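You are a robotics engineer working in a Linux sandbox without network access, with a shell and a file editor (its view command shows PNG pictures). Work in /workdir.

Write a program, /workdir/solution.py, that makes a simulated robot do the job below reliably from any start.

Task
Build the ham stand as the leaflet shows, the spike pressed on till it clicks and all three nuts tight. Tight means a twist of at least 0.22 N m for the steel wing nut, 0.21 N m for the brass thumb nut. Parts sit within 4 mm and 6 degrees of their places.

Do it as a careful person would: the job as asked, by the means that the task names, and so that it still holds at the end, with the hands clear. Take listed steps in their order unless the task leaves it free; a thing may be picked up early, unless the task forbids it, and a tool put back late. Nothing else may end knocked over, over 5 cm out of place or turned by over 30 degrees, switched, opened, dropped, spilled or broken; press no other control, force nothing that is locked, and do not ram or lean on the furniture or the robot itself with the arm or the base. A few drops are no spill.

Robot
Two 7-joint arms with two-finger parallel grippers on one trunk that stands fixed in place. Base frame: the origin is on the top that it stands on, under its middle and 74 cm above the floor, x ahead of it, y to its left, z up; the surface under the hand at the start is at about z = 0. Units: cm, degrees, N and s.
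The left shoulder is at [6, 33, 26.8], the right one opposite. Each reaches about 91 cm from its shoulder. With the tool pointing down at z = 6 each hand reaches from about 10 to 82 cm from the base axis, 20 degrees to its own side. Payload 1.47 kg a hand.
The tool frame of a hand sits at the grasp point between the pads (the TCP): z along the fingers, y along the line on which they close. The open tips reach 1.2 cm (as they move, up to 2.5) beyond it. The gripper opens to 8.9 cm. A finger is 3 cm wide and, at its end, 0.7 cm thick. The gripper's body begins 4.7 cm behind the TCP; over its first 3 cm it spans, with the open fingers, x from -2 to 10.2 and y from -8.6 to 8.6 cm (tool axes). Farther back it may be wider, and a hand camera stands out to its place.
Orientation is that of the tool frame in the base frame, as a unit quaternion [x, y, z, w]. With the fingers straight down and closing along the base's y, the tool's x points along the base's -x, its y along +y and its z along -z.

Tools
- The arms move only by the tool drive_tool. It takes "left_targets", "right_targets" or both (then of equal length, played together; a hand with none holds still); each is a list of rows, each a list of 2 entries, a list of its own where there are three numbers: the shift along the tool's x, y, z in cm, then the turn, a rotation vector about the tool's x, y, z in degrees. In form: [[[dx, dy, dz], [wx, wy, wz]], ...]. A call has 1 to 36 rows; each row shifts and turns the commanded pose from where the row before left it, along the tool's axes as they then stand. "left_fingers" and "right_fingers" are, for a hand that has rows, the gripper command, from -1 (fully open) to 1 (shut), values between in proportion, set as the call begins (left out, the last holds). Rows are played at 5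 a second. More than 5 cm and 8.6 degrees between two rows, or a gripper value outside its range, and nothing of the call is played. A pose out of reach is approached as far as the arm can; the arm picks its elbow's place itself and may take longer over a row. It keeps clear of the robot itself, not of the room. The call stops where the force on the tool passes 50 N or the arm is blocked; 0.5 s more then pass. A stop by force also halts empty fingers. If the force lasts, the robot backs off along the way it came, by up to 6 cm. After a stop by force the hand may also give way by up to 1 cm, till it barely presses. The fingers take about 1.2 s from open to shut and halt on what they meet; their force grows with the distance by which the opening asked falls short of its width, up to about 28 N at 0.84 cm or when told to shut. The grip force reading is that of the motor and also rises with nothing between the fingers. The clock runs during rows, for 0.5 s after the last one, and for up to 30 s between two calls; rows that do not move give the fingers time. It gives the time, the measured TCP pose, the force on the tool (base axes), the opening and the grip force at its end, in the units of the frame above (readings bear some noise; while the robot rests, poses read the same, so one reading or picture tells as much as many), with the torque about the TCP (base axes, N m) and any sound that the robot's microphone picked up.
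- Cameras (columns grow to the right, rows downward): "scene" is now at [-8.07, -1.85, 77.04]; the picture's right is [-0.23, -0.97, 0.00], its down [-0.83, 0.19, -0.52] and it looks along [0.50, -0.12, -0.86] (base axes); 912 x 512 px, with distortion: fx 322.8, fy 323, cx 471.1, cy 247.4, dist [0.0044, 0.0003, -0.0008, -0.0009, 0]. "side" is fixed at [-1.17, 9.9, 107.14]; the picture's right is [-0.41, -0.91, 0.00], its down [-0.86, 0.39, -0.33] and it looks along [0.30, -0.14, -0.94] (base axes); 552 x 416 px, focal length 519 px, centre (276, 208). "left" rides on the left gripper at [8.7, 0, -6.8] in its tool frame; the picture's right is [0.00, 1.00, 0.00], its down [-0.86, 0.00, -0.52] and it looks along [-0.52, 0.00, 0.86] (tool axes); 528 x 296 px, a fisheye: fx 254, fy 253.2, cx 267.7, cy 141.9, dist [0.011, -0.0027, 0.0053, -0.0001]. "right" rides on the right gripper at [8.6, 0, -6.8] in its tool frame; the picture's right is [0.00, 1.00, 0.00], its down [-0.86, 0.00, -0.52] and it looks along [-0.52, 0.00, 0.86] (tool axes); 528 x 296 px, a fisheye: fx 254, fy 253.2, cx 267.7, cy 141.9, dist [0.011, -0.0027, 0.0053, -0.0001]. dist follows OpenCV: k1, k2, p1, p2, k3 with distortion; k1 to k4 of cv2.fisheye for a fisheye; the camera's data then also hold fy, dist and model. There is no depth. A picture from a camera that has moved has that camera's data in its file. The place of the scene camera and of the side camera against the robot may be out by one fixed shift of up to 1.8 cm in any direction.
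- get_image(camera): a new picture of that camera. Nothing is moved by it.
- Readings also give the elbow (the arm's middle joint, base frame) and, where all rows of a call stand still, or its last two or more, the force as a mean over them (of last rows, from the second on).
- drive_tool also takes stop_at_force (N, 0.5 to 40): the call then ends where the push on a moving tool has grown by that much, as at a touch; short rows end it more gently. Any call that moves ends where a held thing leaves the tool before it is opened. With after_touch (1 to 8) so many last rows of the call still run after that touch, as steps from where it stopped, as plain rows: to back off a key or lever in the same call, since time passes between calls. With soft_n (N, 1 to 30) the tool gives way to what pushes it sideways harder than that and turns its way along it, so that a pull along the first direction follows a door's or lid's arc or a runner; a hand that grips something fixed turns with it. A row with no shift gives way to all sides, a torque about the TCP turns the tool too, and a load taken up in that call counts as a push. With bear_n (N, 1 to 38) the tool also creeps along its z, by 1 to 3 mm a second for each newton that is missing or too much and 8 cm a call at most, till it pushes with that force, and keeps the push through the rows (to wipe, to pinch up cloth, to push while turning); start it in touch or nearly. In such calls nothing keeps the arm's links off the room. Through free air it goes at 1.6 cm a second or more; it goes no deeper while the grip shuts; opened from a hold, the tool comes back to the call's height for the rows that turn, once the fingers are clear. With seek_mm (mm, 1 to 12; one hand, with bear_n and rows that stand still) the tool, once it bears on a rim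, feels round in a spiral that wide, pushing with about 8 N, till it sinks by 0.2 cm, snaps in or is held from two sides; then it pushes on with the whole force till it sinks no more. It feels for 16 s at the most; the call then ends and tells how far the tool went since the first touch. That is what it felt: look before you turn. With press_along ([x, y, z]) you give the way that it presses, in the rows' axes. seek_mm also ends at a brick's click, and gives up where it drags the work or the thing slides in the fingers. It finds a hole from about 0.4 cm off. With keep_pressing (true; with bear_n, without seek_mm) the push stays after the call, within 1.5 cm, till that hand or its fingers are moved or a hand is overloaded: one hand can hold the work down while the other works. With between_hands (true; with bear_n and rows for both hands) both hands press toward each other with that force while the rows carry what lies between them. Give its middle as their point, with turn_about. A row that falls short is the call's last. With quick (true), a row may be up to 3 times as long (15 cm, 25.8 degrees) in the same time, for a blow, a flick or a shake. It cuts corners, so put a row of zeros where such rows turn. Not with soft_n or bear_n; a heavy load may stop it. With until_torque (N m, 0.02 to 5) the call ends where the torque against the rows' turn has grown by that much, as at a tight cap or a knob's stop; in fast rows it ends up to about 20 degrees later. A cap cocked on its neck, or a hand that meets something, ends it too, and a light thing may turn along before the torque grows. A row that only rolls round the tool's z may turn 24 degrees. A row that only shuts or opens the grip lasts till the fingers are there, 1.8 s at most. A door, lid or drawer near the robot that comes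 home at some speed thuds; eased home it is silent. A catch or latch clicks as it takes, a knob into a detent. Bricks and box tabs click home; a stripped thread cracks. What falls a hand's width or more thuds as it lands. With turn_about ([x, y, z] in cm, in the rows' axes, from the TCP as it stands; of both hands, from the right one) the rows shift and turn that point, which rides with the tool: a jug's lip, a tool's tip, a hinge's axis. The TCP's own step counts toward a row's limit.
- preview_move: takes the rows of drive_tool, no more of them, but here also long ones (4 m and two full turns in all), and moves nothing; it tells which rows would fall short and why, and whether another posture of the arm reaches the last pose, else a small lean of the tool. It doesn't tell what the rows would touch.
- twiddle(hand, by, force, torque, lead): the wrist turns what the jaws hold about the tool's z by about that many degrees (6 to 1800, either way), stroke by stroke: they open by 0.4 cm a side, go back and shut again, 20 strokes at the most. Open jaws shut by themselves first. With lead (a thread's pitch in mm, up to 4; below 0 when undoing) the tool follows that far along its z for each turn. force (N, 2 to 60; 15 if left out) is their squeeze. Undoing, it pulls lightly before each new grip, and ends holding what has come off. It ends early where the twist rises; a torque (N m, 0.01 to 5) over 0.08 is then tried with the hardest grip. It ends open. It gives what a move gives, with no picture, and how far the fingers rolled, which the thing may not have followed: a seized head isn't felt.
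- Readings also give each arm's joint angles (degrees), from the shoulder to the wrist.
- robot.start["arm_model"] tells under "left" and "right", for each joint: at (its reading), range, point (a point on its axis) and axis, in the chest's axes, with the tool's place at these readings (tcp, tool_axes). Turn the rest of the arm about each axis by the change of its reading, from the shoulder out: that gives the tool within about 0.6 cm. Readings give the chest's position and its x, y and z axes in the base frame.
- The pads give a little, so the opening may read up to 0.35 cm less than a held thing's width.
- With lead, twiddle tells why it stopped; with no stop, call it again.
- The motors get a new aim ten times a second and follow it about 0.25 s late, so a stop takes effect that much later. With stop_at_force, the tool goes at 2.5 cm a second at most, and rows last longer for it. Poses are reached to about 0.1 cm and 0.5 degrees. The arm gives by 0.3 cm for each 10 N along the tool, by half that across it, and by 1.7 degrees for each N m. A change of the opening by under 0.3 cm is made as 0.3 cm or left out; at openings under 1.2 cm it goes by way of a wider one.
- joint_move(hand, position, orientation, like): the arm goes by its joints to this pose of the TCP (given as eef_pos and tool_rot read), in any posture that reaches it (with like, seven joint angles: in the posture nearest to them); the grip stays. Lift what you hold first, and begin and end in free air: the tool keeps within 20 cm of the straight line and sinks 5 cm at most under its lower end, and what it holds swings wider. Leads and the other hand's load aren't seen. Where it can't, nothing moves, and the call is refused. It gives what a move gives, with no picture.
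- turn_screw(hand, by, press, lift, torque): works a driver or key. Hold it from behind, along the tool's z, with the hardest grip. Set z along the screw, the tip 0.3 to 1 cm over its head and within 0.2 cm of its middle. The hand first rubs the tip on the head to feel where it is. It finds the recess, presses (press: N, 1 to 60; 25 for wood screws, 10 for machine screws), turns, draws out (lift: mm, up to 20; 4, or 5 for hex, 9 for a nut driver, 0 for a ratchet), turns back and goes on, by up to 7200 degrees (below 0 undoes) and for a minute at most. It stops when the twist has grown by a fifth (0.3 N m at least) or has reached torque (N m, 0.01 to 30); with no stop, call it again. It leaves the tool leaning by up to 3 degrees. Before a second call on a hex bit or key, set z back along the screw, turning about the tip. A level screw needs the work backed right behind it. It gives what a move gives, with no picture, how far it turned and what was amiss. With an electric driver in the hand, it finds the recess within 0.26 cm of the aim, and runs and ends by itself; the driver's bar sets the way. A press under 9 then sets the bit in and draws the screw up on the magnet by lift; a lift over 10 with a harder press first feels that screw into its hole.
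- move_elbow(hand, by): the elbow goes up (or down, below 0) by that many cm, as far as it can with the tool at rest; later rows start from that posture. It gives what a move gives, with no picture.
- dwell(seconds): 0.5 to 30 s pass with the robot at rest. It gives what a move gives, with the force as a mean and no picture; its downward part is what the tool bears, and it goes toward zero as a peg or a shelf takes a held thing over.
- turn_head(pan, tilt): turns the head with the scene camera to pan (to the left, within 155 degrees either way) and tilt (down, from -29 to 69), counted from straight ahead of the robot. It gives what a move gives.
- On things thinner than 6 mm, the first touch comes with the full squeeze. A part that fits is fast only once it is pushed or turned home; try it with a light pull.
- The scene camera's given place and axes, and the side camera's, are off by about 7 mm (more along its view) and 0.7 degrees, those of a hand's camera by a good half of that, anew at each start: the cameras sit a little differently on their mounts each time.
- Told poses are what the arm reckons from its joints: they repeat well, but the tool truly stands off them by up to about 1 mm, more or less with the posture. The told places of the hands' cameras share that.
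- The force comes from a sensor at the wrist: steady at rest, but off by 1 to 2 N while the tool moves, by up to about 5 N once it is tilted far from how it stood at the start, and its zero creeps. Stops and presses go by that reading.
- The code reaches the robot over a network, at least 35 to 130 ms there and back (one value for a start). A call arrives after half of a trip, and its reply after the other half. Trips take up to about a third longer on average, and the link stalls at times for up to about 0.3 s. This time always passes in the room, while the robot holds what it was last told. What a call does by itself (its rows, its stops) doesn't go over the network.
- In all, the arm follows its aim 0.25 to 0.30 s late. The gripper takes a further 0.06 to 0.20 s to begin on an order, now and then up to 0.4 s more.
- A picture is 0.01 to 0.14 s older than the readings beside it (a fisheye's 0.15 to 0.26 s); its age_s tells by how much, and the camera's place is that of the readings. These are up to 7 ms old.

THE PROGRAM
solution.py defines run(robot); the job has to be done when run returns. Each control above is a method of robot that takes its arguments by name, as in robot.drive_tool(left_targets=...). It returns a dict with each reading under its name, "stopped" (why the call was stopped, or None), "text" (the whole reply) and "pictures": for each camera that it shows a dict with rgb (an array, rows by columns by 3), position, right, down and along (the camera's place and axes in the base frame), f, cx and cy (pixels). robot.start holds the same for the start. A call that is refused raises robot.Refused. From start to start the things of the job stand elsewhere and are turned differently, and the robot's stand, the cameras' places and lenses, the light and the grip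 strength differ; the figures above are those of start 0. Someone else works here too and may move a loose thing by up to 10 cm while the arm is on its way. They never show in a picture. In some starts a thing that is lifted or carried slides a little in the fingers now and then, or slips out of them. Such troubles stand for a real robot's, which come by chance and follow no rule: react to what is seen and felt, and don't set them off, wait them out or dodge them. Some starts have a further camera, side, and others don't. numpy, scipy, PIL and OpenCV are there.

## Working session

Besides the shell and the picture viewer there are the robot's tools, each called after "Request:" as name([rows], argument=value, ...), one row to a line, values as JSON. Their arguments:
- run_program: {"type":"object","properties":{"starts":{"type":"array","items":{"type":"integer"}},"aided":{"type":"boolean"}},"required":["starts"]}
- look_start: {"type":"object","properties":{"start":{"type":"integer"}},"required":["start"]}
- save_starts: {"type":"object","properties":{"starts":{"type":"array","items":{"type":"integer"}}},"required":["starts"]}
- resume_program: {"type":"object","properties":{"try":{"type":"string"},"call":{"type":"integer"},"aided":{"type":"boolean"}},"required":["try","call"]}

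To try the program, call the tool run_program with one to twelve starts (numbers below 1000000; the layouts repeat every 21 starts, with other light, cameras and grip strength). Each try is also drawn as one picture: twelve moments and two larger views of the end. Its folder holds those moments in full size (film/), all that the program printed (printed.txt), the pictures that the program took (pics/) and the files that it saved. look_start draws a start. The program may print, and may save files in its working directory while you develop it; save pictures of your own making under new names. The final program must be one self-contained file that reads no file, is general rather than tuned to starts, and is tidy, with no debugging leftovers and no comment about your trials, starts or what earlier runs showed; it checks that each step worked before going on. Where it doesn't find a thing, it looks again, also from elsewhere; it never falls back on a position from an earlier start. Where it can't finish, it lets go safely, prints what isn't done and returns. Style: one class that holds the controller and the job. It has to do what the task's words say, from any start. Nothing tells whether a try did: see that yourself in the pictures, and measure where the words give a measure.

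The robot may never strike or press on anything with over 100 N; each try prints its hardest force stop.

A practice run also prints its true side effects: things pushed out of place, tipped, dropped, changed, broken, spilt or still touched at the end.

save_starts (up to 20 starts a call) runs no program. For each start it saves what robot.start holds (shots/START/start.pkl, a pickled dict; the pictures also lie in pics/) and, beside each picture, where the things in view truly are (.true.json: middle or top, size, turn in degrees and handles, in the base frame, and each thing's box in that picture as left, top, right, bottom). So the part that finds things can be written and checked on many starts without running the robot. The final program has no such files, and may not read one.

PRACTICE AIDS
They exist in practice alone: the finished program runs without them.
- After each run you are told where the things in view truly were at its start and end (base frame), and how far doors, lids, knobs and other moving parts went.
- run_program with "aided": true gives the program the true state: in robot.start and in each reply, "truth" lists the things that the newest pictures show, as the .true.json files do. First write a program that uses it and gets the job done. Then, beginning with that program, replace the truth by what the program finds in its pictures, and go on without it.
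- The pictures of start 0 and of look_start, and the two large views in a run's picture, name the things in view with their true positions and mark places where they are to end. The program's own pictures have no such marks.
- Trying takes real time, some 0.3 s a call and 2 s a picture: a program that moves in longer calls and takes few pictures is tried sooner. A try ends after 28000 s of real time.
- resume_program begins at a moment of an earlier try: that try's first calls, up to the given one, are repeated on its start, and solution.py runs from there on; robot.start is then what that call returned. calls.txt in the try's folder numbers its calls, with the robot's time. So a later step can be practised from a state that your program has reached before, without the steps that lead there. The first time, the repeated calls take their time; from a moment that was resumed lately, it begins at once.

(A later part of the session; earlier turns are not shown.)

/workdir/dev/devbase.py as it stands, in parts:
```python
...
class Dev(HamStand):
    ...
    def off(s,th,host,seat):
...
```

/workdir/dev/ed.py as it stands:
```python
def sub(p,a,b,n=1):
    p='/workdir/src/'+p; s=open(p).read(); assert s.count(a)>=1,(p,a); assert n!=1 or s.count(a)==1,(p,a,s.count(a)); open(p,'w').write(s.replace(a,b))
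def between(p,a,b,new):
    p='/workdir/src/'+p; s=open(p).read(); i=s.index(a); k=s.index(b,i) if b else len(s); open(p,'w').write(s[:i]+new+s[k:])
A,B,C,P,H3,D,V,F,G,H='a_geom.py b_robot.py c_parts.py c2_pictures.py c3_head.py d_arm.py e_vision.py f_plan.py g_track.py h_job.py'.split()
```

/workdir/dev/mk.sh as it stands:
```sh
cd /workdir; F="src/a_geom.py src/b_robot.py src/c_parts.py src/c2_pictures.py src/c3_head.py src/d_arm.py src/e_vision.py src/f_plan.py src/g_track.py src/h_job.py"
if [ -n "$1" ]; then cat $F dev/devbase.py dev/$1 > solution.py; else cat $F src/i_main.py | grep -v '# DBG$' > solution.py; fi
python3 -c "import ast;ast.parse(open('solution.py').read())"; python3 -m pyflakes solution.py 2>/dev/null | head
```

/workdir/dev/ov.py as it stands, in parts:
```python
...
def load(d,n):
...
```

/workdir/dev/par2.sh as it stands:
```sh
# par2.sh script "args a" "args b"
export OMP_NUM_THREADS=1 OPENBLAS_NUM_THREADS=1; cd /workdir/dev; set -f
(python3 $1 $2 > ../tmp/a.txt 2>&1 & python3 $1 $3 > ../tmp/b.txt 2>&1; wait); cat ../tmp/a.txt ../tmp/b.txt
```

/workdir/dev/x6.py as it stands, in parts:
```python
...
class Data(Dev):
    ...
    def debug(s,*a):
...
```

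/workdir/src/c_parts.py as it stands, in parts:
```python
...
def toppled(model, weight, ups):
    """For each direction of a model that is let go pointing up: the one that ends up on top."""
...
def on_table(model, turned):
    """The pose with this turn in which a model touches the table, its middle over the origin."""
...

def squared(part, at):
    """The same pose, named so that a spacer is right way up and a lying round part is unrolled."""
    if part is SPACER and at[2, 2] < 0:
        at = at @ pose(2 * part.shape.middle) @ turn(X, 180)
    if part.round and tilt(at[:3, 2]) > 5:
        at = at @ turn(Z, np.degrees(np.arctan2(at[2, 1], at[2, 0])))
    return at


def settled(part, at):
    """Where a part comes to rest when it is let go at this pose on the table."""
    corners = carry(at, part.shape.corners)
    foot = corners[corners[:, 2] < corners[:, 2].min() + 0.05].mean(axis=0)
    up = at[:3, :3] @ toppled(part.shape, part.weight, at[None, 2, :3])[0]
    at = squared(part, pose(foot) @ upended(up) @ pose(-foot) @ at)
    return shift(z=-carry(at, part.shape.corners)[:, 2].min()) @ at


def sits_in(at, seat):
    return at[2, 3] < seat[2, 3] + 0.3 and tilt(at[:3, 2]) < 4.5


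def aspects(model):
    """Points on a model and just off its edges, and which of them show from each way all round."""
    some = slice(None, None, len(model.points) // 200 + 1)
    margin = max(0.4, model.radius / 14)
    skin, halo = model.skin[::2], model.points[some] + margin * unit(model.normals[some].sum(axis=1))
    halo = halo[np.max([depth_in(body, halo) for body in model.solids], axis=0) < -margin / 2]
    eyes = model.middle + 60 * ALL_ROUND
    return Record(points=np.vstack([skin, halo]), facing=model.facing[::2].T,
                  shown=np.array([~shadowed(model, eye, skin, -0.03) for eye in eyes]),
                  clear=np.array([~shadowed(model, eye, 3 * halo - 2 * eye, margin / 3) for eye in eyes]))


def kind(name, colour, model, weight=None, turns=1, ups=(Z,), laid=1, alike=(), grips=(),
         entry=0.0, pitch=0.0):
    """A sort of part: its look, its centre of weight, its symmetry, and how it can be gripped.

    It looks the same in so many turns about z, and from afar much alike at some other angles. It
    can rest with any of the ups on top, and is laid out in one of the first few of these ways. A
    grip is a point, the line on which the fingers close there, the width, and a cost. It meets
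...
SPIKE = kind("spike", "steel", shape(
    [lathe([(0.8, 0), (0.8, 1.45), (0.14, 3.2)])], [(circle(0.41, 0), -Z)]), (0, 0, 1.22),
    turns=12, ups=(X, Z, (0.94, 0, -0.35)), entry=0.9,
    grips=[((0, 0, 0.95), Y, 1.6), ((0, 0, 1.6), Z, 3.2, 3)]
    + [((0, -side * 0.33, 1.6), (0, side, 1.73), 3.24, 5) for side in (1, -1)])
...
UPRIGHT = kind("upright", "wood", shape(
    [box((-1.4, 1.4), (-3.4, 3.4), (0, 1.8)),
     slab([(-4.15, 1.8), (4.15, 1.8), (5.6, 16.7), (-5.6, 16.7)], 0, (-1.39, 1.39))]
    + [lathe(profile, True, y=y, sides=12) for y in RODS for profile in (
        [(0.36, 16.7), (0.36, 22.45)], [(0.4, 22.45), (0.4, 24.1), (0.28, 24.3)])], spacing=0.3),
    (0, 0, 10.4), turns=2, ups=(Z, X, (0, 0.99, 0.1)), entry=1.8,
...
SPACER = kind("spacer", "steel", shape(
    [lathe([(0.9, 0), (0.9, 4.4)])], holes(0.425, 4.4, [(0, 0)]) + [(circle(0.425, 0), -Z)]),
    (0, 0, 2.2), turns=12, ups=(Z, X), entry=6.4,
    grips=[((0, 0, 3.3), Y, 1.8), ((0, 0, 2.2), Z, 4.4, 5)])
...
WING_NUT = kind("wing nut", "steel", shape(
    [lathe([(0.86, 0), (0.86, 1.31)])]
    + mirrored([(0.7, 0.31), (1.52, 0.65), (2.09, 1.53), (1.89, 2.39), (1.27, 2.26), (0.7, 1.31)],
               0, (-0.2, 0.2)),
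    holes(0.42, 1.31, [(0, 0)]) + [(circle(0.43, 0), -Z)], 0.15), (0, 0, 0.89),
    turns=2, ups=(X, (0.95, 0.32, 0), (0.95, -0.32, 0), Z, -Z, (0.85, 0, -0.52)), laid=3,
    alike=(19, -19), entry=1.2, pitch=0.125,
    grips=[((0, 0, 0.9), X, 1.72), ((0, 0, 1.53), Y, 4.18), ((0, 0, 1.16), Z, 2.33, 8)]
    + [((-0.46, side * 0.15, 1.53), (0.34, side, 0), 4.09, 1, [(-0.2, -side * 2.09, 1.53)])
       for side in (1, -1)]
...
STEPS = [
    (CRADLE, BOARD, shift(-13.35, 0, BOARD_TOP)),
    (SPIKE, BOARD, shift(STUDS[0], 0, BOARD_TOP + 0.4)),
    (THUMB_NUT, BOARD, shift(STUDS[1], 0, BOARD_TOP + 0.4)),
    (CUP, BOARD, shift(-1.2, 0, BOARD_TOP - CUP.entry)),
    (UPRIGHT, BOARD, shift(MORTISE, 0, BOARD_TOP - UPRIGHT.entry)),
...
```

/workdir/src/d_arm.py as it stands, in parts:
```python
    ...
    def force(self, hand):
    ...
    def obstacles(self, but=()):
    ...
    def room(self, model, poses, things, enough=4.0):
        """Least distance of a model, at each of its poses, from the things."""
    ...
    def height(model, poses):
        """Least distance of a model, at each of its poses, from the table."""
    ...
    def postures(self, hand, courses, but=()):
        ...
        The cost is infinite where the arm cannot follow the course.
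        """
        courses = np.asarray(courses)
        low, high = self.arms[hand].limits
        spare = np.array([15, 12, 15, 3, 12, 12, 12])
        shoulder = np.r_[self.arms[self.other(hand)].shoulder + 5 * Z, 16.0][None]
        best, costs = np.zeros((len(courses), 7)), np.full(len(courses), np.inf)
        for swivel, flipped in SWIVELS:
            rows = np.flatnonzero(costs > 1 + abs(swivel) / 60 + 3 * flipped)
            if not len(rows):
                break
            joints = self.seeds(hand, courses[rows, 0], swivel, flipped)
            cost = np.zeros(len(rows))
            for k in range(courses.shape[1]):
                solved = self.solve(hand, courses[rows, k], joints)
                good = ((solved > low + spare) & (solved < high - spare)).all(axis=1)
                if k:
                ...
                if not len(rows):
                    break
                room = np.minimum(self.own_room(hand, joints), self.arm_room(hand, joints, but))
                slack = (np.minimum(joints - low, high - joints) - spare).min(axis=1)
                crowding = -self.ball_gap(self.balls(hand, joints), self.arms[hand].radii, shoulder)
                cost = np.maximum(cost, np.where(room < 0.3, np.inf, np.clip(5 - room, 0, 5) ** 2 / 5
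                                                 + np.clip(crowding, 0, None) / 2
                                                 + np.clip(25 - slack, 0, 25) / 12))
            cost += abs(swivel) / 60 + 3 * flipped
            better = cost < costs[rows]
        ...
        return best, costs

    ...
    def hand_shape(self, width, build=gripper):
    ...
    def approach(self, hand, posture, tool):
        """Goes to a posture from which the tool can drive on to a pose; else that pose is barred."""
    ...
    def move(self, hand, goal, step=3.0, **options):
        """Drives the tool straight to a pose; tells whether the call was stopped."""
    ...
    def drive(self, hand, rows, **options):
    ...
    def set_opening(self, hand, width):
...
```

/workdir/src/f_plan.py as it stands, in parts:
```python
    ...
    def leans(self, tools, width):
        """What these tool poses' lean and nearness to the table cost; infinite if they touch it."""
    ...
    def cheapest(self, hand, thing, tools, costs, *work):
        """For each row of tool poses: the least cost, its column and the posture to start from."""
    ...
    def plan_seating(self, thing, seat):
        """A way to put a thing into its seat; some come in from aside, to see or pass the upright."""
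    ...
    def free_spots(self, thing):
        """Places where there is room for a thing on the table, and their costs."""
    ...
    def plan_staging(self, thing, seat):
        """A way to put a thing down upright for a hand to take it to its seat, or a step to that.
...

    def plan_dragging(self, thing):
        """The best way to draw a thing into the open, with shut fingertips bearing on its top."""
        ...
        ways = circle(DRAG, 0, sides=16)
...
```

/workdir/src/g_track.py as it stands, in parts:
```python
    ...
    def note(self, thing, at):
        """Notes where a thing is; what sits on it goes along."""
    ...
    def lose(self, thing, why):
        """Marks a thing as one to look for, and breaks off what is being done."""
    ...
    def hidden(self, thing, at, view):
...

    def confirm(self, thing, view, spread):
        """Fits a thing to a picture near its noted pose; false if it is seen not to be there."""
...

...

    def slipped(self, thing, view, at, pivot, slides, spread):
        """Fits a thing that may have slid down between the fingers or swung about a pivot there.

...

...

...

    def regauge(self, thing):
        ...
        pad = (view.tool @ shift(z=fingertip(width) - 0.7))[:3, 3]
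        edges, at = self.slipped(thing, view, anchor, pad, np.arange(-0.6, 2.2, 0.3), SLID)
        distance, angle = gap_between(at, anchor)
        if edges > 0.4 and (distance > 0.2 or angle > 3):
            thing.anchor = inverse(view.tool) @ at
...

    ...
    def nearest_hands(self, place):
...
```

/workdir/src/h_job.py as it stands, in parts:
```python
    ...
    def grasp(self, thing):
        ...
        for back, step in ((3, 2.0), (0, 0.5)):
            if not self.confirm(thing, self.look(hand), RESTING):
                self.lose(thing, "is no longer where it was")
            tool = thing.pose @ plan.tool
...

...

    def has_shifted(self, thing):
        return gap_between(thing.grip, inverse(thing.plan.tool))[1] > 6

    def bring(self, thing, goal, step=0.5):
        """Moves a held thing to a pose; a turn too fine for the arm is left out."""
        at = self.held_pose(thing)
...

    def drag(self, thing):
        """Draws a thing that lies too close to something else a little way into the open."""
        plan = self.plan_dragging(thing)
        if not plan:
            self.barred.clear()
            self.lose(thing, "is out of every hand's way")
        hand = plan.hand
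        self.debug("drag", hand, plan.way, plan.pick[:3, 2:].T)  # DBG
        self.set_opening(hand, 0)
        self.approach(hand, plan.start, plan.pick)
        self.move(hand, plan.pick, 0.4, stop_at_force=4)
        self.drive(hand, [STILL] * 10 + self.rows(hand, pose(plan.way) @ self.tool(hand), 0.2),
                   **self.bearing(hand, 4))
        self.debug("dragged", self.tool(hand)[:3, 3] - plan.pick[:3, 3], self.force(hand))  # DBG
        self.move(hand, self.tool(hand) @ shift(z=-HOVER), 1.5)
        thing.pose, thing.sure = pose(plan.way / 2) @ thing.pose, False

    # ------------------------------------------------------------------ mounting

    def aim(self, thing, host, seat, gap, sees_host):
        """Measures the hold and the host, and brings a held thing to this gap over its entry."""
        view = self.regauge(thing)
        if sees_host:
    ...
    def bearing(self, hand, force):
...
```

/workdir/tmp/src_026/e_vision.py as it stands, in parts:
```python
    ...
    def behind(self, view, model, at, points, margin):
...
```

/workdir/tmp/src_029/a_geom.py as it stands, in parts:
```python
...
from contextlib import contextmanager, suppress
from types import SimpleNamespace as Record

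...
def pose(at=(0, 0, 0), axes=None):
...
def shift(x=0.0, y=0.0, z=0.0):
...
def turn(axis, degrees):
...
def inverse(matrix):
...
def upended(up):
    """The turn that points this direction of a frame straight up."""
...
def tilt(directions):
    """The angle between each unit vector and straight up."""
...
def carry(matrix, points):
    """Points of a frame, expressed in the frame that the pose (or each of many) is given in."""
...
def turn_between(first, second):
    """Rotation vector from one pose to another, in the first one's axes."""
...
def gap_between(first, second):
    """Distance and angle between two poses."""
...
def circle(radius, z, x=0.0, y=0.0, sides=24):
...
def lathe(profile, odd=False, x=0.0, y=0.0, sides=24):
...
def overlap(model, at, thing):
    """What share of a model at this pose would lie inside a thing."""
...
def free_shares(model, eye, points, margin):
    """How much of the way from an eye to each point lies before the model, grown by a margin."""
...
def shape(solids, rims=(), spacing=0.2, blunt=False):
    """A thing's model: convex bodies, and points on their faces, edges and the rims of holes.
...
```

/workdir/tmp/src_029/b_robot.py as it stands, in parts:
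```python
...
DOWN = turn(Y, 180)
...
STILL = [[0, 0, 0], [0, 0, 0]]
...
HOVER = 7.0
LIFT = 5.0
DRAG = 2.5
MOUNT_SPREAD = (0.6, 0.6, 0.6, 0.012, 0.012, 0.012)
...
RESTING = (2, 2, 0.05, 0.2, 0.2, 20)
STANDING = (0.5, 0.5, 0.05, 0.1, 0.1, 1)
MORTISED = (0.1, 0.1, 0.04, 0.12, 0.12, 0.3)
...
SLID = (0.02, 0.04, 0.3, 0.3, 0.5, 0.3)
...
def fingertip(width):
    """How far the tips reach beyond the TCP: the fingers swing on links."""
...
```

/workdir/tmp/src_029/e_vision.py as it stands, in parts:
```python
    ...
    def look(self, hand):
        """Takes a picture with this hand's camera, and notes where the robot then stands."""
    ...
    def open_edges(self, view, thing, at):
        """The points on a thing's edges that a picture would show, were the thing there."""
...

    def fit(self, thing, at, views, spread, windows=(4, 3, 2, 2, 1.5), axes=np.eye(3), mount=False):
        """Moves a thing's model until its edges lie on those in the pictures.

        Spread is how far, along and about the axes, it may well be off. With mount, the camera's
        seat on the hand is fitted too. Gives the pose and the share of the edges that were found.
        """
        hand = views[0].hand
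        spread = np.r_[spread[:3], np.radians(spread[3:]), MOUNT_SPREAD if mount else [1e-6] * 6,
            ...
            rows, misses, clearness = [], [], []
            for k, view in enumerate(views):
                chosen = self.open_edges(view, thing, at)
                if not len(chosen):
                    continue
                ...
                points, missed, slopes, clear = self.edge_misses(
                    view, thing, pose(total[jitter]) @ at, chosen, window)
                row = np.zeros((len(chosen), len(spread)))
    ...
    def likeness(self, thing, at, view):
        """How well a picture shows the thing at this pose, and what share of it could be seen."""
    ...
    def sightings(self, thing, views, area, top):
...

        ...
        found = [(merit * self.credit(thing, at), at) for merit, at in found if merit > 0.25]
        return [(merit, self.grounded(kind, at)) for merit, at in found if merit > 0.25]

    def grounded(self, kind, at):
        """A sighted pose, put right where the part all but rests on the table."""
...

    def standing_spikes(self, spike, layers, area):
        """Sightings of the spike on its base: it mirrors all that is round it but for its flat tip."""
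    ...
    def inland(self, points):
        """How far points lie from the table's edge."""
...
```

```bash
cd /workdir/dev; cat > e1.py <<'EOF'
from ed import *
# joint fit of the board with what sits on it
sub(V,'''    def fit(self, thing, at, views, spread, windows=(4, 3, 2, 2, 1.5), axes=np.eye(3), mount=False):
        """Moves a thing's model until its edges lie on those in the pictures.

        Spread is how far, along and about the axes, it may well be off. With mount, the camera's
        seat on the hand is fitted too. Gives the pose and the share of the edges that were found.
        """
''','''    def fit(self, thing, at, views, spread, windows=(4, 3, 2, 2, 1.5), axes=np.eye(3), mount=False,
            riders=()):
        """Moves a thing's model until its edges lie on those in the pictures.

        Spread is how far, along and about the axes, it may well be off. With mount, the camera's
        seat on the hand is fitted too. Riders are things that move with it. Gives the pose and the
        share of the edges that were found.
        """
        parts = [(thing, np.eye(4))] + [(part, inverse(thing.pose) @ part.pose) for part in riders]
''')
sub(V,'''            for k, view in enumerate(views):
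                chosen = self.open_edges(view, thing, at)
''','''            for (k, view), (part, seat) in product(enumerate(views), parts):
                chosen = self.open_edges(view, part, at @ seat)
''')
sub(V,"view, thing, pose(total[jitter]) @ at, chosen, window)","view, part, pose(total[jitter]) @ at @ seat, chosen, window)")
sub(A,"from types import","from itertools import product\nfrom types import")
between(G,'''    def confirm(self''','''    def slipped(''','''    def confirm(self, thing, view):
        """Fits a loose part to a picture near its noted pose; false if it is seen not to be there."""
        kind, was = thing.kind, thing.pose
        if self.hidden(thing, was, view):
            return True
        spread = (*RESTING[:5], 0.1) if kind.round and abs(was[2, 2]) > 0.9 else RESTING
        starts = np.array([was @ turn(Z, angle) for angle in (0, *kind.alike)])
        trials = [self.fit(thing, start, [view], spread, (8, 6, 4, 3, 2, 1.5)) for start in
                  starts[self.height(kind.shape, starts) > self.height(kind.shape, was) - 0.15]]
        if max(edges for _, edges in trials) < 0.8:
            trials += [self.fit(thing, pose(offset) @ was, [view], spread, (5, 3, 2, 1.5))
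                       for radius in (0.4, 0.9) for offset in circle(radius, 0, sides=7)]
        at, edges = max(trials, key=lambda found: found[1]
                        + 0.4 * self.likeness(thing, found[0], view)[0])
        self.debug("confirm", thing.kind.name, f"{edges:.2f}", np.array(self.likeness(thing, at, view)), (at - thing.pose)[:3, 3], turn_between(thing.pose, at))  # DBG
        if edges < (0.25 if kind is SPIKE else 0.42):
            return False
        self.note(thing, steadied(kind, was, at))
        return True

    def check_host(self, host, view):
        """Measures anew where the board is with all that sits on it, and then the host by itself."""
        board = self.board
        riders = [thing for thing in self.things if thing.done and thing.host
                  and not (thing.kind.round or thing.kind.pitch)]
        if all(self.hidden(thing, thing.pose, view) for thing in [board, *riders]):
            return
        at, edges = max((self.fit(board, board.pose, [view], STANDING, windows, riders=riders)
                         for windows in ((2, 2, 1.5), (8, 6, 4, 3, 2, 1.5))), key=lambda found: found[1])
        self.debug("confirm board", f"{edges:.2f}", [0], (at - board.pose)[:3, 3], turn_between(board.pose, at))  # DBG
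        if edges < 0.42:
            self.lose(board, "is no longer where it was")
        self.note(board, at)
        at, edges = self.fit(host, at if host is board else at @ host.seat, [view], MORTISED)
        self.debug("host", f"{edges:.2f}", (at - host.pose)[:3, 3], turn_between(host.pose, at))  # DBG
        self.note(host, at)

''')
sub(H,"self.confirm(thing, self.look(hand), RESTING):","self.confirm(thing, self.look(hand)):")
sub(H,"self.confirm(thing, self.look(hand), RESTING)\n","self.confirm(thing, self.look(hand))\n")
# wing nut states
between(C,'''def squared(''','''def sits_in(''','''def squared(part, at):
    """Much the same pose, named so that a spacer is right way up and a lying round part unrolled.

    A lying wing nut counts as level or as rolled onto a wing, whichever is nearer.
    """
    if part is SPACER and at[2, 2] < 0:
        at = at @ pose(2 * part.shape.middle) @ turn(X, 180)
    roll = np.degrees(np.arctan2(at[2, 1], at[2, 0]))
    if part.round and tilt(at[:3, 2]) > 5:
        at = at @ turn(Z, roll)
    roll = (roll + 90) % 180 - 90
    if part is WING_NUT and abs(at[2, 2]) < 0.2 and abs(roll) < 28:
        at = at @ turn(Z, roll - 19 * round(roll / 19))
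    return at


def settled(part, at):
    """Where a part comes to rest when it is let go at this pose on the table."""
    at = squared(part, at)
    corners = carry(at, part.shape.corners)
    foot = corners[corners[:, 2] < corners[:, 2].min() + 0.05].mean(axis=0)
    up = at[:3, :3] @ toppled(part.shape, part.weight, at[None, 2, :3])[0]
    at = squared(part, pose(foot) @ upended(up) @ pose(-foot) @ at)
    return shift(z=-carry(at, part.shape.corners)[:, 2].min()) @ at


def grounded(part, at):
    """A sighted pose, put right where the part all but rests on the table."""
    at = squared(part, at)
    if part.grips and abs(carry(at, part.shape.corners)[:, 2].min()) < 0.3:
        rest = settled(part, at)
        if rest[2, :3] @ at[2, :3] > 0.995:
            return rest
    return at


def steadied(part, was, at):
    """A pose that is measured anew, with the former tilt and height unless the part has tipped."""
    middle, up = pose(carry(at, part.shape.middle[None])[0]), at[:3, :3] @ was[2, :3]
    if tilt(up) > 12:
        return grounded(part, at)
    at = middle @ upended(up) @ inverse(middle) @ at
    return shift(z=was[2, 3] - at[2, 3]) @ at


''')
between(V,'''    def grounded(self''','''    def standing_spikes(''','')
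sub(V,"self.grounded(kind, at)","grounded(kind, at)")
sub(C,"alike=(19, -19), entry=1.2","alike=(10, -10, 19, -19, 38, -38), entry=1.2")
sub(C,'''    grips=[((0, 0, 0.9), X, 1.72), ((0, 0, 1.53), Y, 4.18), ((0, 0, 1.16), Z, 2.33, 8)]''','''    grips=[((0, 0, 0.9), X, 1.72), ((0, 0, 1.53), Y, 4.18),
           ((0, 0, 1.16), Z, 2.33, 8, [(0, -1.3, 2.3), (0, 1.3, 2.3)]), ((0, 0, 1.16), Z, 2.33, 14)]''')
# slides
sub(G,'''np.arange(-0.6, 2.2, 0.3), SLID)
        distance, angle = gap_between(at, anchor)
        if edges > 0.4 and (distance > 0.2 or angle > 3):''','''np.arange(-0.9, 2.2, 0.3), SLID)
        distance, angle = gap_between(at, anchor)
        risen = (at - anchor)[2] @ np.r_[thing.shape.middle, 1] > 0.2 and angle < 10
        if edges > (0.7 if risen else 0.4) and (distance > 0.2 or angle > 3):''')
sub(H,'''    def has_shifted(self, thing):
        return gap_between(thing.grip, inverse(thing.plan.tool))[1] > 6
''','''    def has_shifted(self, thing):
        """Whether a held thing has turned, or slid so that the fingers would come lower than planned."""
        tool, planned = thing.plan.goal @ inverse(thing.grip), thing.plan.goal @ thing.plan.tool
        return gap_between(tool, planned)[1] > 6 or tool[2, 3] < planned[2, 3] - 0.3
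''')
sub(D,"1 + abs(swivel) / 60 + 3 * flipped","1 + abs(swivel) / 60 + 5 * flipped")
sub(D,"cost += abs(swivel) / 60 + 3 * flipped","cost += abs(swivel) / 60 + 5 * flipped")
# push
s=open(F).read(); s=s[:s.index("    def plan_dragging(")]+'''    def ways_out(self, thing):
        """Directions over the table, those first that lead a thing soonest into the open."""
        weight = carry(thing.pose, np.array([thing.kind.weight]))[0]
        floor = pose((*weight[:2], self.height(thing.shape, thing.pose)))
        halo = shape([lathe([(thing.shape.radius + 4, z) for z in (0.5, 1.2)], sides=12)])

        def crowding(way):
            return (sum(20 * overlap(halo, pose(DRAG * way) @ floor, other)
                        + 60 * overlap(thing.shape, pose(way + Z / 5) @ thing.pose, other)
                        for other in self.obstacles([thing]))
                    - sum(min(np.linalg.norm((weight + DRAG * way - foot)[:2]), 18)
                          for foot in [0, *(arm.shoulder for arm in self.arms.values())])
                    - min(self.inland((weight + DRAG * way)[None])[0], 10))

        return sorted(circle(1, 0, sides=16), key=crowding)

    def plan_dragging(self, thing, on_top):
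        """A way to move a thing into the open with shut fingertips, on its top or from behind."""
        weight = carry(thing.pose, np.array([thing.kind.weight]))[0]
        model, floor = self.hand_shape(0), self.height(thing.shape, thing.pose)
        turns = np.array([turn(Z, heading) @ turn(Y, lean) @ DOWN @ turn(Z, roll)
                          @ shift(z=-fingertip(0)) for lean in (0, 15, 30, 45)
                          for heading in range(0, 360, 45 if lean else 360)
                          for roll in range(0, 360, 30)])
        for way in self.ways_out(thing)[:5 if on_top else 9]:
            side = Z if on_top else -way
            eye, middle = carry(inverse(thing.pose), weight + np.outer((30, 0), side))
            touch = weight + side * 30 * (1 - free_shares(thing.shape, eye, middle[None], 0.2)[0])
            tools = pose(touch - 0.2 * side) @ turns
            if not on_top:
                tools = np.vstack([pose(gap * side) @ tools for gap in (1.2, 2.0)])
                tools[:, 2, 3] += floor + 0.3 - self.height(model, tools)
                tools = tools[self.room(model, tools, [thing], 0.4) > 0.3]
            way = way * (DRAG if on_top else DRAG + 2)
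            for hand in self.nearest_hands(weight) if len(tools) else ():
                costs, column, starts = self.cheapest(
                    hand, thing, tools[None], self.leans(tools[None], 0), 0, way, False)
                if np.isfinite(costs[0]):
                    return Record(hand=hand, start=starts[0], pick=tools[column[0]], way=way,
                                  on_top=on_top)
        return None
'''
open(F,'w').write(s)
between(H,'''    def drag(self''','''    # ------------------------------------------------------------------ mounting''','''    def drag(self, thing):
        """Moves a thing that lies too close to something else a little way into the open."""
        on_top = self.chance.random() < 0.3
        plan = self.plan_dragging(thing, on_top) or self.plan_dragging(thing, not on_top)
        if not plan:
            self.barred.clear()
            self.lose(thing, "is out of every hand's way")
        hand = plan.hand
        self.debug("drag", hand, plan.on_top, plan.way, plan.pick[:3, 2:].T)  # DBG
        self.set_opening(hand, 0)
        self.approach(hand, plan.start, plan.pick)
        self.move(hand, plan.pick, 0.4, stop_at_force=4)
        rows = self.rows(hand, pose(plan.way) @ self.tool(hand), 0.2)
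        if plan.on_top:
            self.drive(hand, [STILL] * 10 + rows, **self.bearing(hand, 4))
        else:
            self.drive(hand, rows, stop_at_force=10)
        self.debug("dragged", self.tool(hand)[:3, 3] - plan.pick[:3, 3], self.force(hand))  # DBG
        self.move(hand, self.tool(hand) @ shift(z=-HOVER), 1.5)
        thing.pose, thing.sure = pose(plan.way / 2) @ thing.pose, False

''')
sub(B,"DRAG = 2.5","DRAG = 3.0")
EOF
python3 e1.py; bash mk.sh x6.py; grep -n "confirm(" *.py | head; cat > t42.py <<'EOF'
# replay of host checks: the shift that each picture asks for, from the noted pose before it
from ov import *
import re,time
class J: pass
for run in sys.argv[1:]:
    d='/workdir/runs/'+run; n=0; out=[]
    for l in open(d+'/log.txt'):
        if l[:1].isdigit(): n=int(l.split()[0])
        if '# confirm board' in l:
            j,v=load(d,n); rec=[]; j.debug=lambda *a:rec.append(a)
            U=next(t for t in j.things if t.kind is UPRIGHT); host=U if sum(t.done for t in j.things)>=7 else j.board
            old=np.array(re.findall(r'\[([^\]]*)\]',l)[1].split(),float); b0=j.board.pose
            try: j.check_host(host,v)
            except RuntimeError: out.append(f'{n}:LOST'); continue
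            new=(j.board.pose-b0)[:2,3]
            if np.hypot(*(new-old[:2]))>.15 or float(rec[0][1])<.6: out.append(f"{n}:{rec[0][1]}/{rec[1][1]} old{np.hypot(*old[:2]):.2f} new{np.hypot(*new):.2f}")
    print(run,' | '.join(out))
EOF
bash par2.sh t42.py "030_start38 030_start36 030_start41 030_start35" "030_start37 030_start39 030_start40 030_start42"
```

```text
e1.py:26:between(G,'''    def confirm(self''','''    def slipped(''','''    def confirm(self, thing, view):
e1.py:64:sub(H,"self.confirm(thing, self.look(hand), RESTING):","self.confirm(thing, self.look(hand)):")
e1.py:65:sub(H,"self.confirm(thing, self.look(hand), RESTING)\n","self.confirm(thing, self.look(hand))\n")
t15.py:16:            j0,v0=load(d,prev); t0=j0.things[k]; j0.confirm(t0,v0,RESTING)
t19.py:20:            e0=e(); out=[]; j.debug=lambda *a:out.append(a); ok=j.confirm(th,v,RESTING); e1=e()
t41.py:5:    j.confirm(th,v,RESTING); print(n,th.pose[2],j.height(th.shape,th.pose))
030_start38 644:0.85/0.83 old1.67 new0.18 | 647:0.53/0.36 old0.74 new0.66 | 653:0.79/0.78 old0.75 new0.86 | 680:LOST | 683:LOST | 802:LOST | 805:LOST
030_start36 634:0.65/0.68 old0.08 new0.21 | 637:0.75/0.71 old0.54 new0.10 | 643:0.66/0.67 old0.43 new0.26 | 735:0.72/0.74 old0.16 new0.09
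030_start41 
030_start35 1067:0.65/0.84 old0.03 new0.16
030_start37 870:0.64/0.48 old0.02 new0.14 | 879:0.59/0.45 old0.04 new0.13 | 930:0.57/0.50 old0.03 new0.10
030_start39 360:0.83/0.99 old0.07 new0.17 | 585:0.76/0.80 old0.07 new0.13
030_start40 
030_start42 378:0.87/1.00 old0.03 new0.21 | 855:0.82/0.77 old0.08 new0.07 | 872:0.80/0.75 old0.02 new0.17Traceback (most recent call last):
  File "/workdir/dev/e1.py", line 135, in <module>
    s=open(F).read(); s=s[:s.index("    def plan_dragging(")]+'''    def ways_out(self, thing):
      ~~~~^^^
FileNotFoundError: [Errno 2] No such file or directory: 'f_plan.py'
```

```bash
cd /workdir/dev; cat ed.py; python3 - <<'EOF'
s=open('e1.py').read()
s="from ed import *\nF='/workdir/src/'+F\n"+s[s.index('# push'):]
open('e2.py','w').write(s)
EOF
python3 e2.py; bash mk.sh x6.py; python3 t41.py | grep -v " 0 -99" | head -22; cat t32.py | head -30
```

```text
def sub(p,a,b,n=1):
    p='/workdir/src/'+p; s=open(p).read(); assert s.count(a)>=1,(p,a); assert n!=1 or s.count(a)==1,(p,a,s.count(a)); open(p,'w').write(s.replace(a,b))
def between(p,a,b,new):
    p='/workdir/src/'+p; s=open(p).read(); i=s.index(a); k=s.index(b,i) if b else len(s); open(p,'w').write(s[:i]+new+s[k:])
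A,B,C,P,H3,D,V,F,G,H='a_geom.py b_robot.py c_parts.py c2_pictures.py c3_head.py d_arm.py e_vision.py f_plan.py g_track.py h_job.py'.split()
# random drops, planned offline: t32.py seed count [kinds]
from off import *
cv2.setNumThreads(1)
def chain(j,th,S,limit=7):
    o=''
    for k in range(limit):
        up=tilt(th.pose[:3,2])<3; p=j.plan_seating(th,S) if up else None
        if p: return o+f'S{p.cost:.0f}'
        if th.kind is UPRIGHT and abs(th.pose[2,0])>.8:
            p=j.plan_erecting(th)
            if p: o+='e'; th.pose=settled(th.kind,p.goal); continue
        p=j.plan_staging(th,S)
        if not p:
            p=j.plan_dragging(th)
            if not p: return o+'!NONE'
            th.pose=pose(p.way*.6)@th.pose; o+=f'd{(p.way@j.board.pose[:3,:3])[:2].round()} '
            if abs(carry(inverse(j.board.pose),th.pose[None,:3,3])[0,1])>7.5 or abs(carry(inverse(j.board.pose),th.pose[None,:3,3])[0,0])>21: th.pose=shift(z=-j.height(th.shape,th.pose))@th.pose
            continue
        th.staged.append(p.frame); th.pose=settled(th.kind,p.goal); o+=f'{p.cost:.0f}>{tilt(th.pose[:3,2]):.0f} '
    return o+'!LOOP'
if __name__=='__main__':
  rng=np.random.default_rng(int(sys.argv[1])); cache={}
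  steps=[int(k) for k in sys.argv[3].split(',')] if len(sys.argv)>3 else range(13)
  for it in range(int(sys.argv[2])):
    n=int(rng.integers(12)); step=int(rng.choice(steps)); j=offline(survey_dir(n)); truemap(j,survey_truth(n))
    if n not in cache: j.find_table([replay(j,f) for f in sorted(glob.glob(survey_dir(n)+'/sv_*.pkl'))]); cache[n]=j.table
    j.table=cache[n]
    for k,(kind,hk,seat) in enumerate(STEPS[:step+1]):
        host=next(t for t in j.things if t.kind is hk); th=next(t for t in j.things if t.kind is kind and t.host is None); S=host.pose@seat
        if k<step: th.pose=S; th.host=hostTraceback (most recent call last):
  File "/workdir/dev/t41.py", line 5, in <module>
    j.confirm(th,v,RESTING); print(n,th.pose[2],j.height(th.shape,th.pose))
    ~~~~~~~~~^^^^^^^^^^^^^^
TypeError: HamStand.confirm() takes 3 positional arguments but 4 were given
```

```bash
cd /workdir/dev; cat > t41.py <<'EOF'
from ov import *
import time
for n in (854,857,872,878,881,896,901,904,919,924,927):
    j,v=load('/workdir/runs/030_start35',n); th=[t for t in j.things if t.kind is WING_NUT and not t.done][0]
    th.pose=settled(WING_NUT,th.pose); a=th.pose[2].round(2); rec=[]; j.debug=lambda *a:rec.append(a)
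    t=time.time(); j.confirm(th,v); t=time.time()-t; o=''
    if n in(872,896,919):
        p=j.plan_staging(th,j.things[6].pose@STEPS[12][2]); o=(p.width,round(p.cost,1),tilt(p.goal[:3,2]).round())
    print(n,a,th.pose[2].round(2),rec[0][2],rec[0][5].round(),round(t,1),o)
for run,n,k in (('029_start3',None,None),):
    pass
EOF
python3 t41.py; grep -a -c "# drag " ../runs/029*/log.txt; for s in 3 5 17; do python3 lg.py 029_start$s 0 2000 d | grep -E "# drag |out of every" | head -3; done
```

```text
854 [-1.    0.   -0.    0.86] [-0.95  0.33  0.    0.84] 0.74 [-1.  0. 19.] 0.3 
857 [-1.    0.   -0.    0.86] [-0.95  0.33 -0.    0.83] 0.66 [ 2. -0. 19.] 0.3 
872 [-1.   -0.    0.    0.86] [-0.95  0.33 -0.    0.83] 0.75 [-1.  0. 19.] 0.3 (4.09, np.float64(12.7), np.float64(25.0))
878 [-1.    0.    0.    0.86] [-0.95  0.33 -0.    0.88] 0.77 [-1.  0. 19.] 0.2 
881 [-1.    0.   -0.    0.86] [-0.95  0.33 -0.    0.87] 0.64 [-0.  0. 19.] 0.2 
896 [-1.    0.    0.    0.86] [-0.95  0.33  0.    0.87] 0.68 [-4.  1. 19.] 0.2 (4.09, np.float64(12.4), np.float64(25.0))
901 [-1.    0.   -0.    0.86] [-0.95  0.33  0.    0.88] 0.68 [-2.  0. 19.] 0.2 
904 [-1.    0.   -0.    0.86] [-0.95  0.33 -0.    0.88] 0.77 [ 1. -0. 19.] 0.2 
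919 [-1.   -0.    0.    0.86] [-0.95 -0.33 -0.    0.84] 0.74 [ -0.  -0. -19.] 0.2 (4.09, np.float64(13.3), np.float64(25.0))
924 [-1.   -0.   -0.    0.86] [-0.95 -0.33  0.    0.82] 0.76 [  0.   0. -19.] 0.2 
927 [-1.   -0.   -0.    0.86] [-0.95 -0.33 -0.    0.83] 0.66 [  1.   0. -19.] 0.2 
../runs/029_start0/log.txt:0
../runs/029_start12/log.txt:1
../runs/029_start17/log.txt:4
../runs/029_start3/log.txt:6
../runs/029_start5/log.txt:7
../runs/029_start8/log.txt:4
 297#  SETBACK the wing nut is out of every hand's way
```

```bash
cd /workdir/dev; cat > t43.py <<'EOF'
from off import *
np.set_printoptions(precision=3)
for r in (0,5,10,15,19,22):
    at=on_table(WING_NUT.shape,WING_NUT.rests[0]@turn(Z,r)); print(r,at[2],toppled(WING_NUT.shape,WING_NUT.weight,at[None,2,:3])[0],settled(WING_NUT,at)[2])
EOF
python3 t43.py; for s in 3 5 8 17; do grep -a -B3 "# drag " ../runs/029_start$s/log.txt | grep -a get_image | head -0; python3 lg.py 029_start$s 0 2000 d | grep -E "drag" | cut -c1-90 | head -2; done
```

```text
0 [1.   0.   0.   0.86] [1. 0. 0.] [1.   0.   0.   0.86]
5 [ 0.996 -0.087  0.     0.857] [ 0.991 -0.131  0.   ] [1.   0.   0.   0.86]
10 [ 0.985 -0.174  0.     0.857] [ 0.991 -0.13   0.   ] [ 1.   -0.   -0.    0.86]
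15 [ 0.966 -0.259  0.     0.86 ] [ 0.966 -0.259  0.   ] [ 1.   -0.   -0.    0.86]
19 [ 0.946 -0.326  0.     0.87 ] [ 0.991 -0.131 -0.   ] [ 1.   -0.   -0.    0.86]
22 [ 0.927 -0.375  0.     0.968] [ 0.991 -0.131 -0.   ] [ 1.   -0.   -0.    0.86]
 162#  drag right [ 0.96 -2.31 0. ] [[ 0. 0.71 -0.71]
 168#  dragged [ 1. -2.59 -0.64] [-2.6 2.5 5.4]
 487#  drag right [-2.31 0.96 0. ] [[ 0. 0.5 -0.87]
 492#  dragged [-2.29 0.68 0.58] [1.8 0.4 3.7]
 227#  drag right [2.31 0.96 0. ] [[ 0. 0. -1. ]
 231#  drag right [2.31 0.96 0. ] [[ 0. 0. -1. ]
 152#  drag right [0. 2.5 0. ] [[ -0.18 0.18 -0.97]
 157#  dragged [0.03 2.5 0.05] [ 0.1 -1.5 3.8]
```

```bash
cd /workdir/dev; cat > e1.py <<'EOF'
from ed import *
between(C,'''def squared(''','''def grounded(''','''def on_its_hub(part, at):
    """Whether this is a wing nut that lies on its side, free to roll till a wing stops it."""
    return part is WING_NUT and abs(at[2, 2]) < 0.2 and abs(at[2, 0]) > 0.88


def squared(part, at):
    """Much the same pose, with a spacer right way up and what lies rolled to a standard angle."""
    if part is SPACER and at[2, 2] < 0:
        at = at @ pose(2 * part.shape.middle) @ turn(X, 180)
    roll = np.degrees(np.arctan2(at[2, 1], at[2, 0]))
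    if part.round and tilt(at[:3, 2]) > 5:
        return at @ turn(Z, roll)
    if on_its_hub(part, at):
        roll = (roll + 90) % 180 - 90
        return at @ turn(Z, roll - 19 * round(roll / 19))
    return at


def settled(part, at):
    """Where a part comes to rest when it is let go at this pose on the table."""
    corners = carry(at, part.shape.corners)
    foot = corners[corners[:, 2] < corners[:, 2].min() + 0.05].mean(axis=0)
    up = (at[2, :3] * (1, 1, 0) if on_its_hub(part, at)
          else toppled(part.shape, part.weight, at[None, 2, :3])[0])
    at = squared(part, pose(foot) @ upended(at[:3, :3] @ up) @ pose(-foot) @ at)
    return shift(z=-carry(at, part.shape.corners)[:, 2].min()) @ at


''')
EOF
python3 e1.py; bash mk.sh x6.py; python3 t43.py; cat > t44.py <<'EOF'
from ov import *
import time
for run,n in (('029_start3',162),('029_start5',487),('029_start8',227),('029_start17',152),('029_start17',297)):
    d='/workdir/runs/'+run; f=sorted(int(x[-8:-4]) for x in glob.glob(d+'/v0*.pkl')); m=min(x for x in f if x>n) if n!=297 else max(x for x in f if x<=n)
    j,v=load(d,m); j0,_=load(d,max(x for x in f if x<=n))
    C=[t for t in j.things if not t.sure and t.pose is not None and not t.hand] or [t for t in j.things if t.kind is WING_NUT and abs(t.pose[0,3]-56)<4]
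    th=C[0]; th.pose=settled(th.kind,th.pose); th.sure=True; print(run,th.kind.name,th.pose[:3,3],th.pose[2,:3])
    for top in (False,True):
        t=time.time(); p=j.plan_dragging(th,top); print('   ',top,p and (p.hand,p.way,p.pick[:3,3],p.pick[:3,2]),round(time.time()-t,1))
    if n==297:
        S=j.board.pose@STEPS[4][2]@STEPS[12][2]; p=j.plan_seating(th,S); print('seat',p and p.cost); p=j.plan_staging(th,S); print('stage',p and p.cost,len(j.free_spots(th)[0]))
EOF
python3 t44.py
```

```text
0 [1.   0.   0.   0.86] [1. 0. 0.] [ 1.    0.   -0.    0.86]
5 [ 0.996 -0.087  0.     0.857] [ 0.991 -0.131  0.   ] [ 1.   -0.   -0.    0.86]
10 [ 0.985 -0.174  0.     0.857] [ 0.991 -0.13   0.   ] [ 0.946 -0.326 -0.     0.87 ]
15 [ 0.966 -0.259  0.     0.86 ] [ 0.966 -0.259  0.   ] [ 0.946 -0.326 -0.     0.87 ]
19 [ 0.946 -0.326  0.     0.87 ] [ 0.991 -0.131 -0.   ] [ 0.946 -0.326 -0.     0.87 ]
22 [ 0.927 -0.375  0.     0.968] [ 0.991 -0.131 -0.   ] [ 0.946 -0.326 -0.     0.87 ]
029_start3 wing nut [ 10.63 -45.35   0.87] [ 0.95  0.33 -0.  ]
    False ('right', array([ 3.54, -3.54,  0.  ]), array([  6.98, -44.32,   3.21]), array([ 0.5 ,  0.5 , -0.71])) 0.9
    True ('right', array([ 1.15, -2.77,  0.  ]), array([  9.91, -46.54,   3.44]), array([ 0.  ,  0.71, -0.71])) 0.5
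029_start5 upright [ 12.89 -43.37   1.4 ] [ 1. -0. -0.]
    False ('right', array([-3.54,  3.54,  0.  ]), array([ 20.25, -61.19,   3.  ]), array([-0.18,  0.18, -0.97])) 0.3
    True ('right', array([-2.12,  2.12,  0.  ]), array([ 12.83, -54.99,   4.89]), array([ 0.  ,  0.5 , -0.87])) 0.5Traceback (most recent call last):
  File "/workdir/dev/t44.py", line 7, in <module>
    th=C[0]; th.pose=settled(th.kind,th.pose); th.sure=True; print(run,th.kind.name,th.pose[:3,3],th.pose[2,:3])
       ~^^^
IndexError: list index out of range
```

```bash
cd /workdir; ls; wc -l src/*; cat dev/mk.sh
```

```text
dev
pics
runs
shots
solution.py
src
start0
tmp
   216 src/a_geom.py
    87 src/b_robot.py
    64 src/c2_pictures.py
    24 src/c3_head.py
   247 src/c_parts.py
   410 src/d_arm.py
   324 src/e_vision.py
   257 src/f_plan.py
   284 src/g_track.py
   367 src/h_job.py
     4 src/i_main.py
  2284 total
cd /workdir; F="src/a_geom.py src/b_robot.py src/c_parts.py src/c2_pictures.py src/c3_head.py src/d_arm.py src/e_vision.py src/f_plan.py src/g_track.py src/h_job.py"
if [ -n "$1" ]; then cat $F dev/devbase.py dev/$1 > solution.py; else cat $F src/i_main.py | grep -v '# DBG$' > solution.py; fi
python3 -c "import ast;ast.parse(open('solution.py').read())"; python3 -m pyflakes solution.py 2>/dev/null | head
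```

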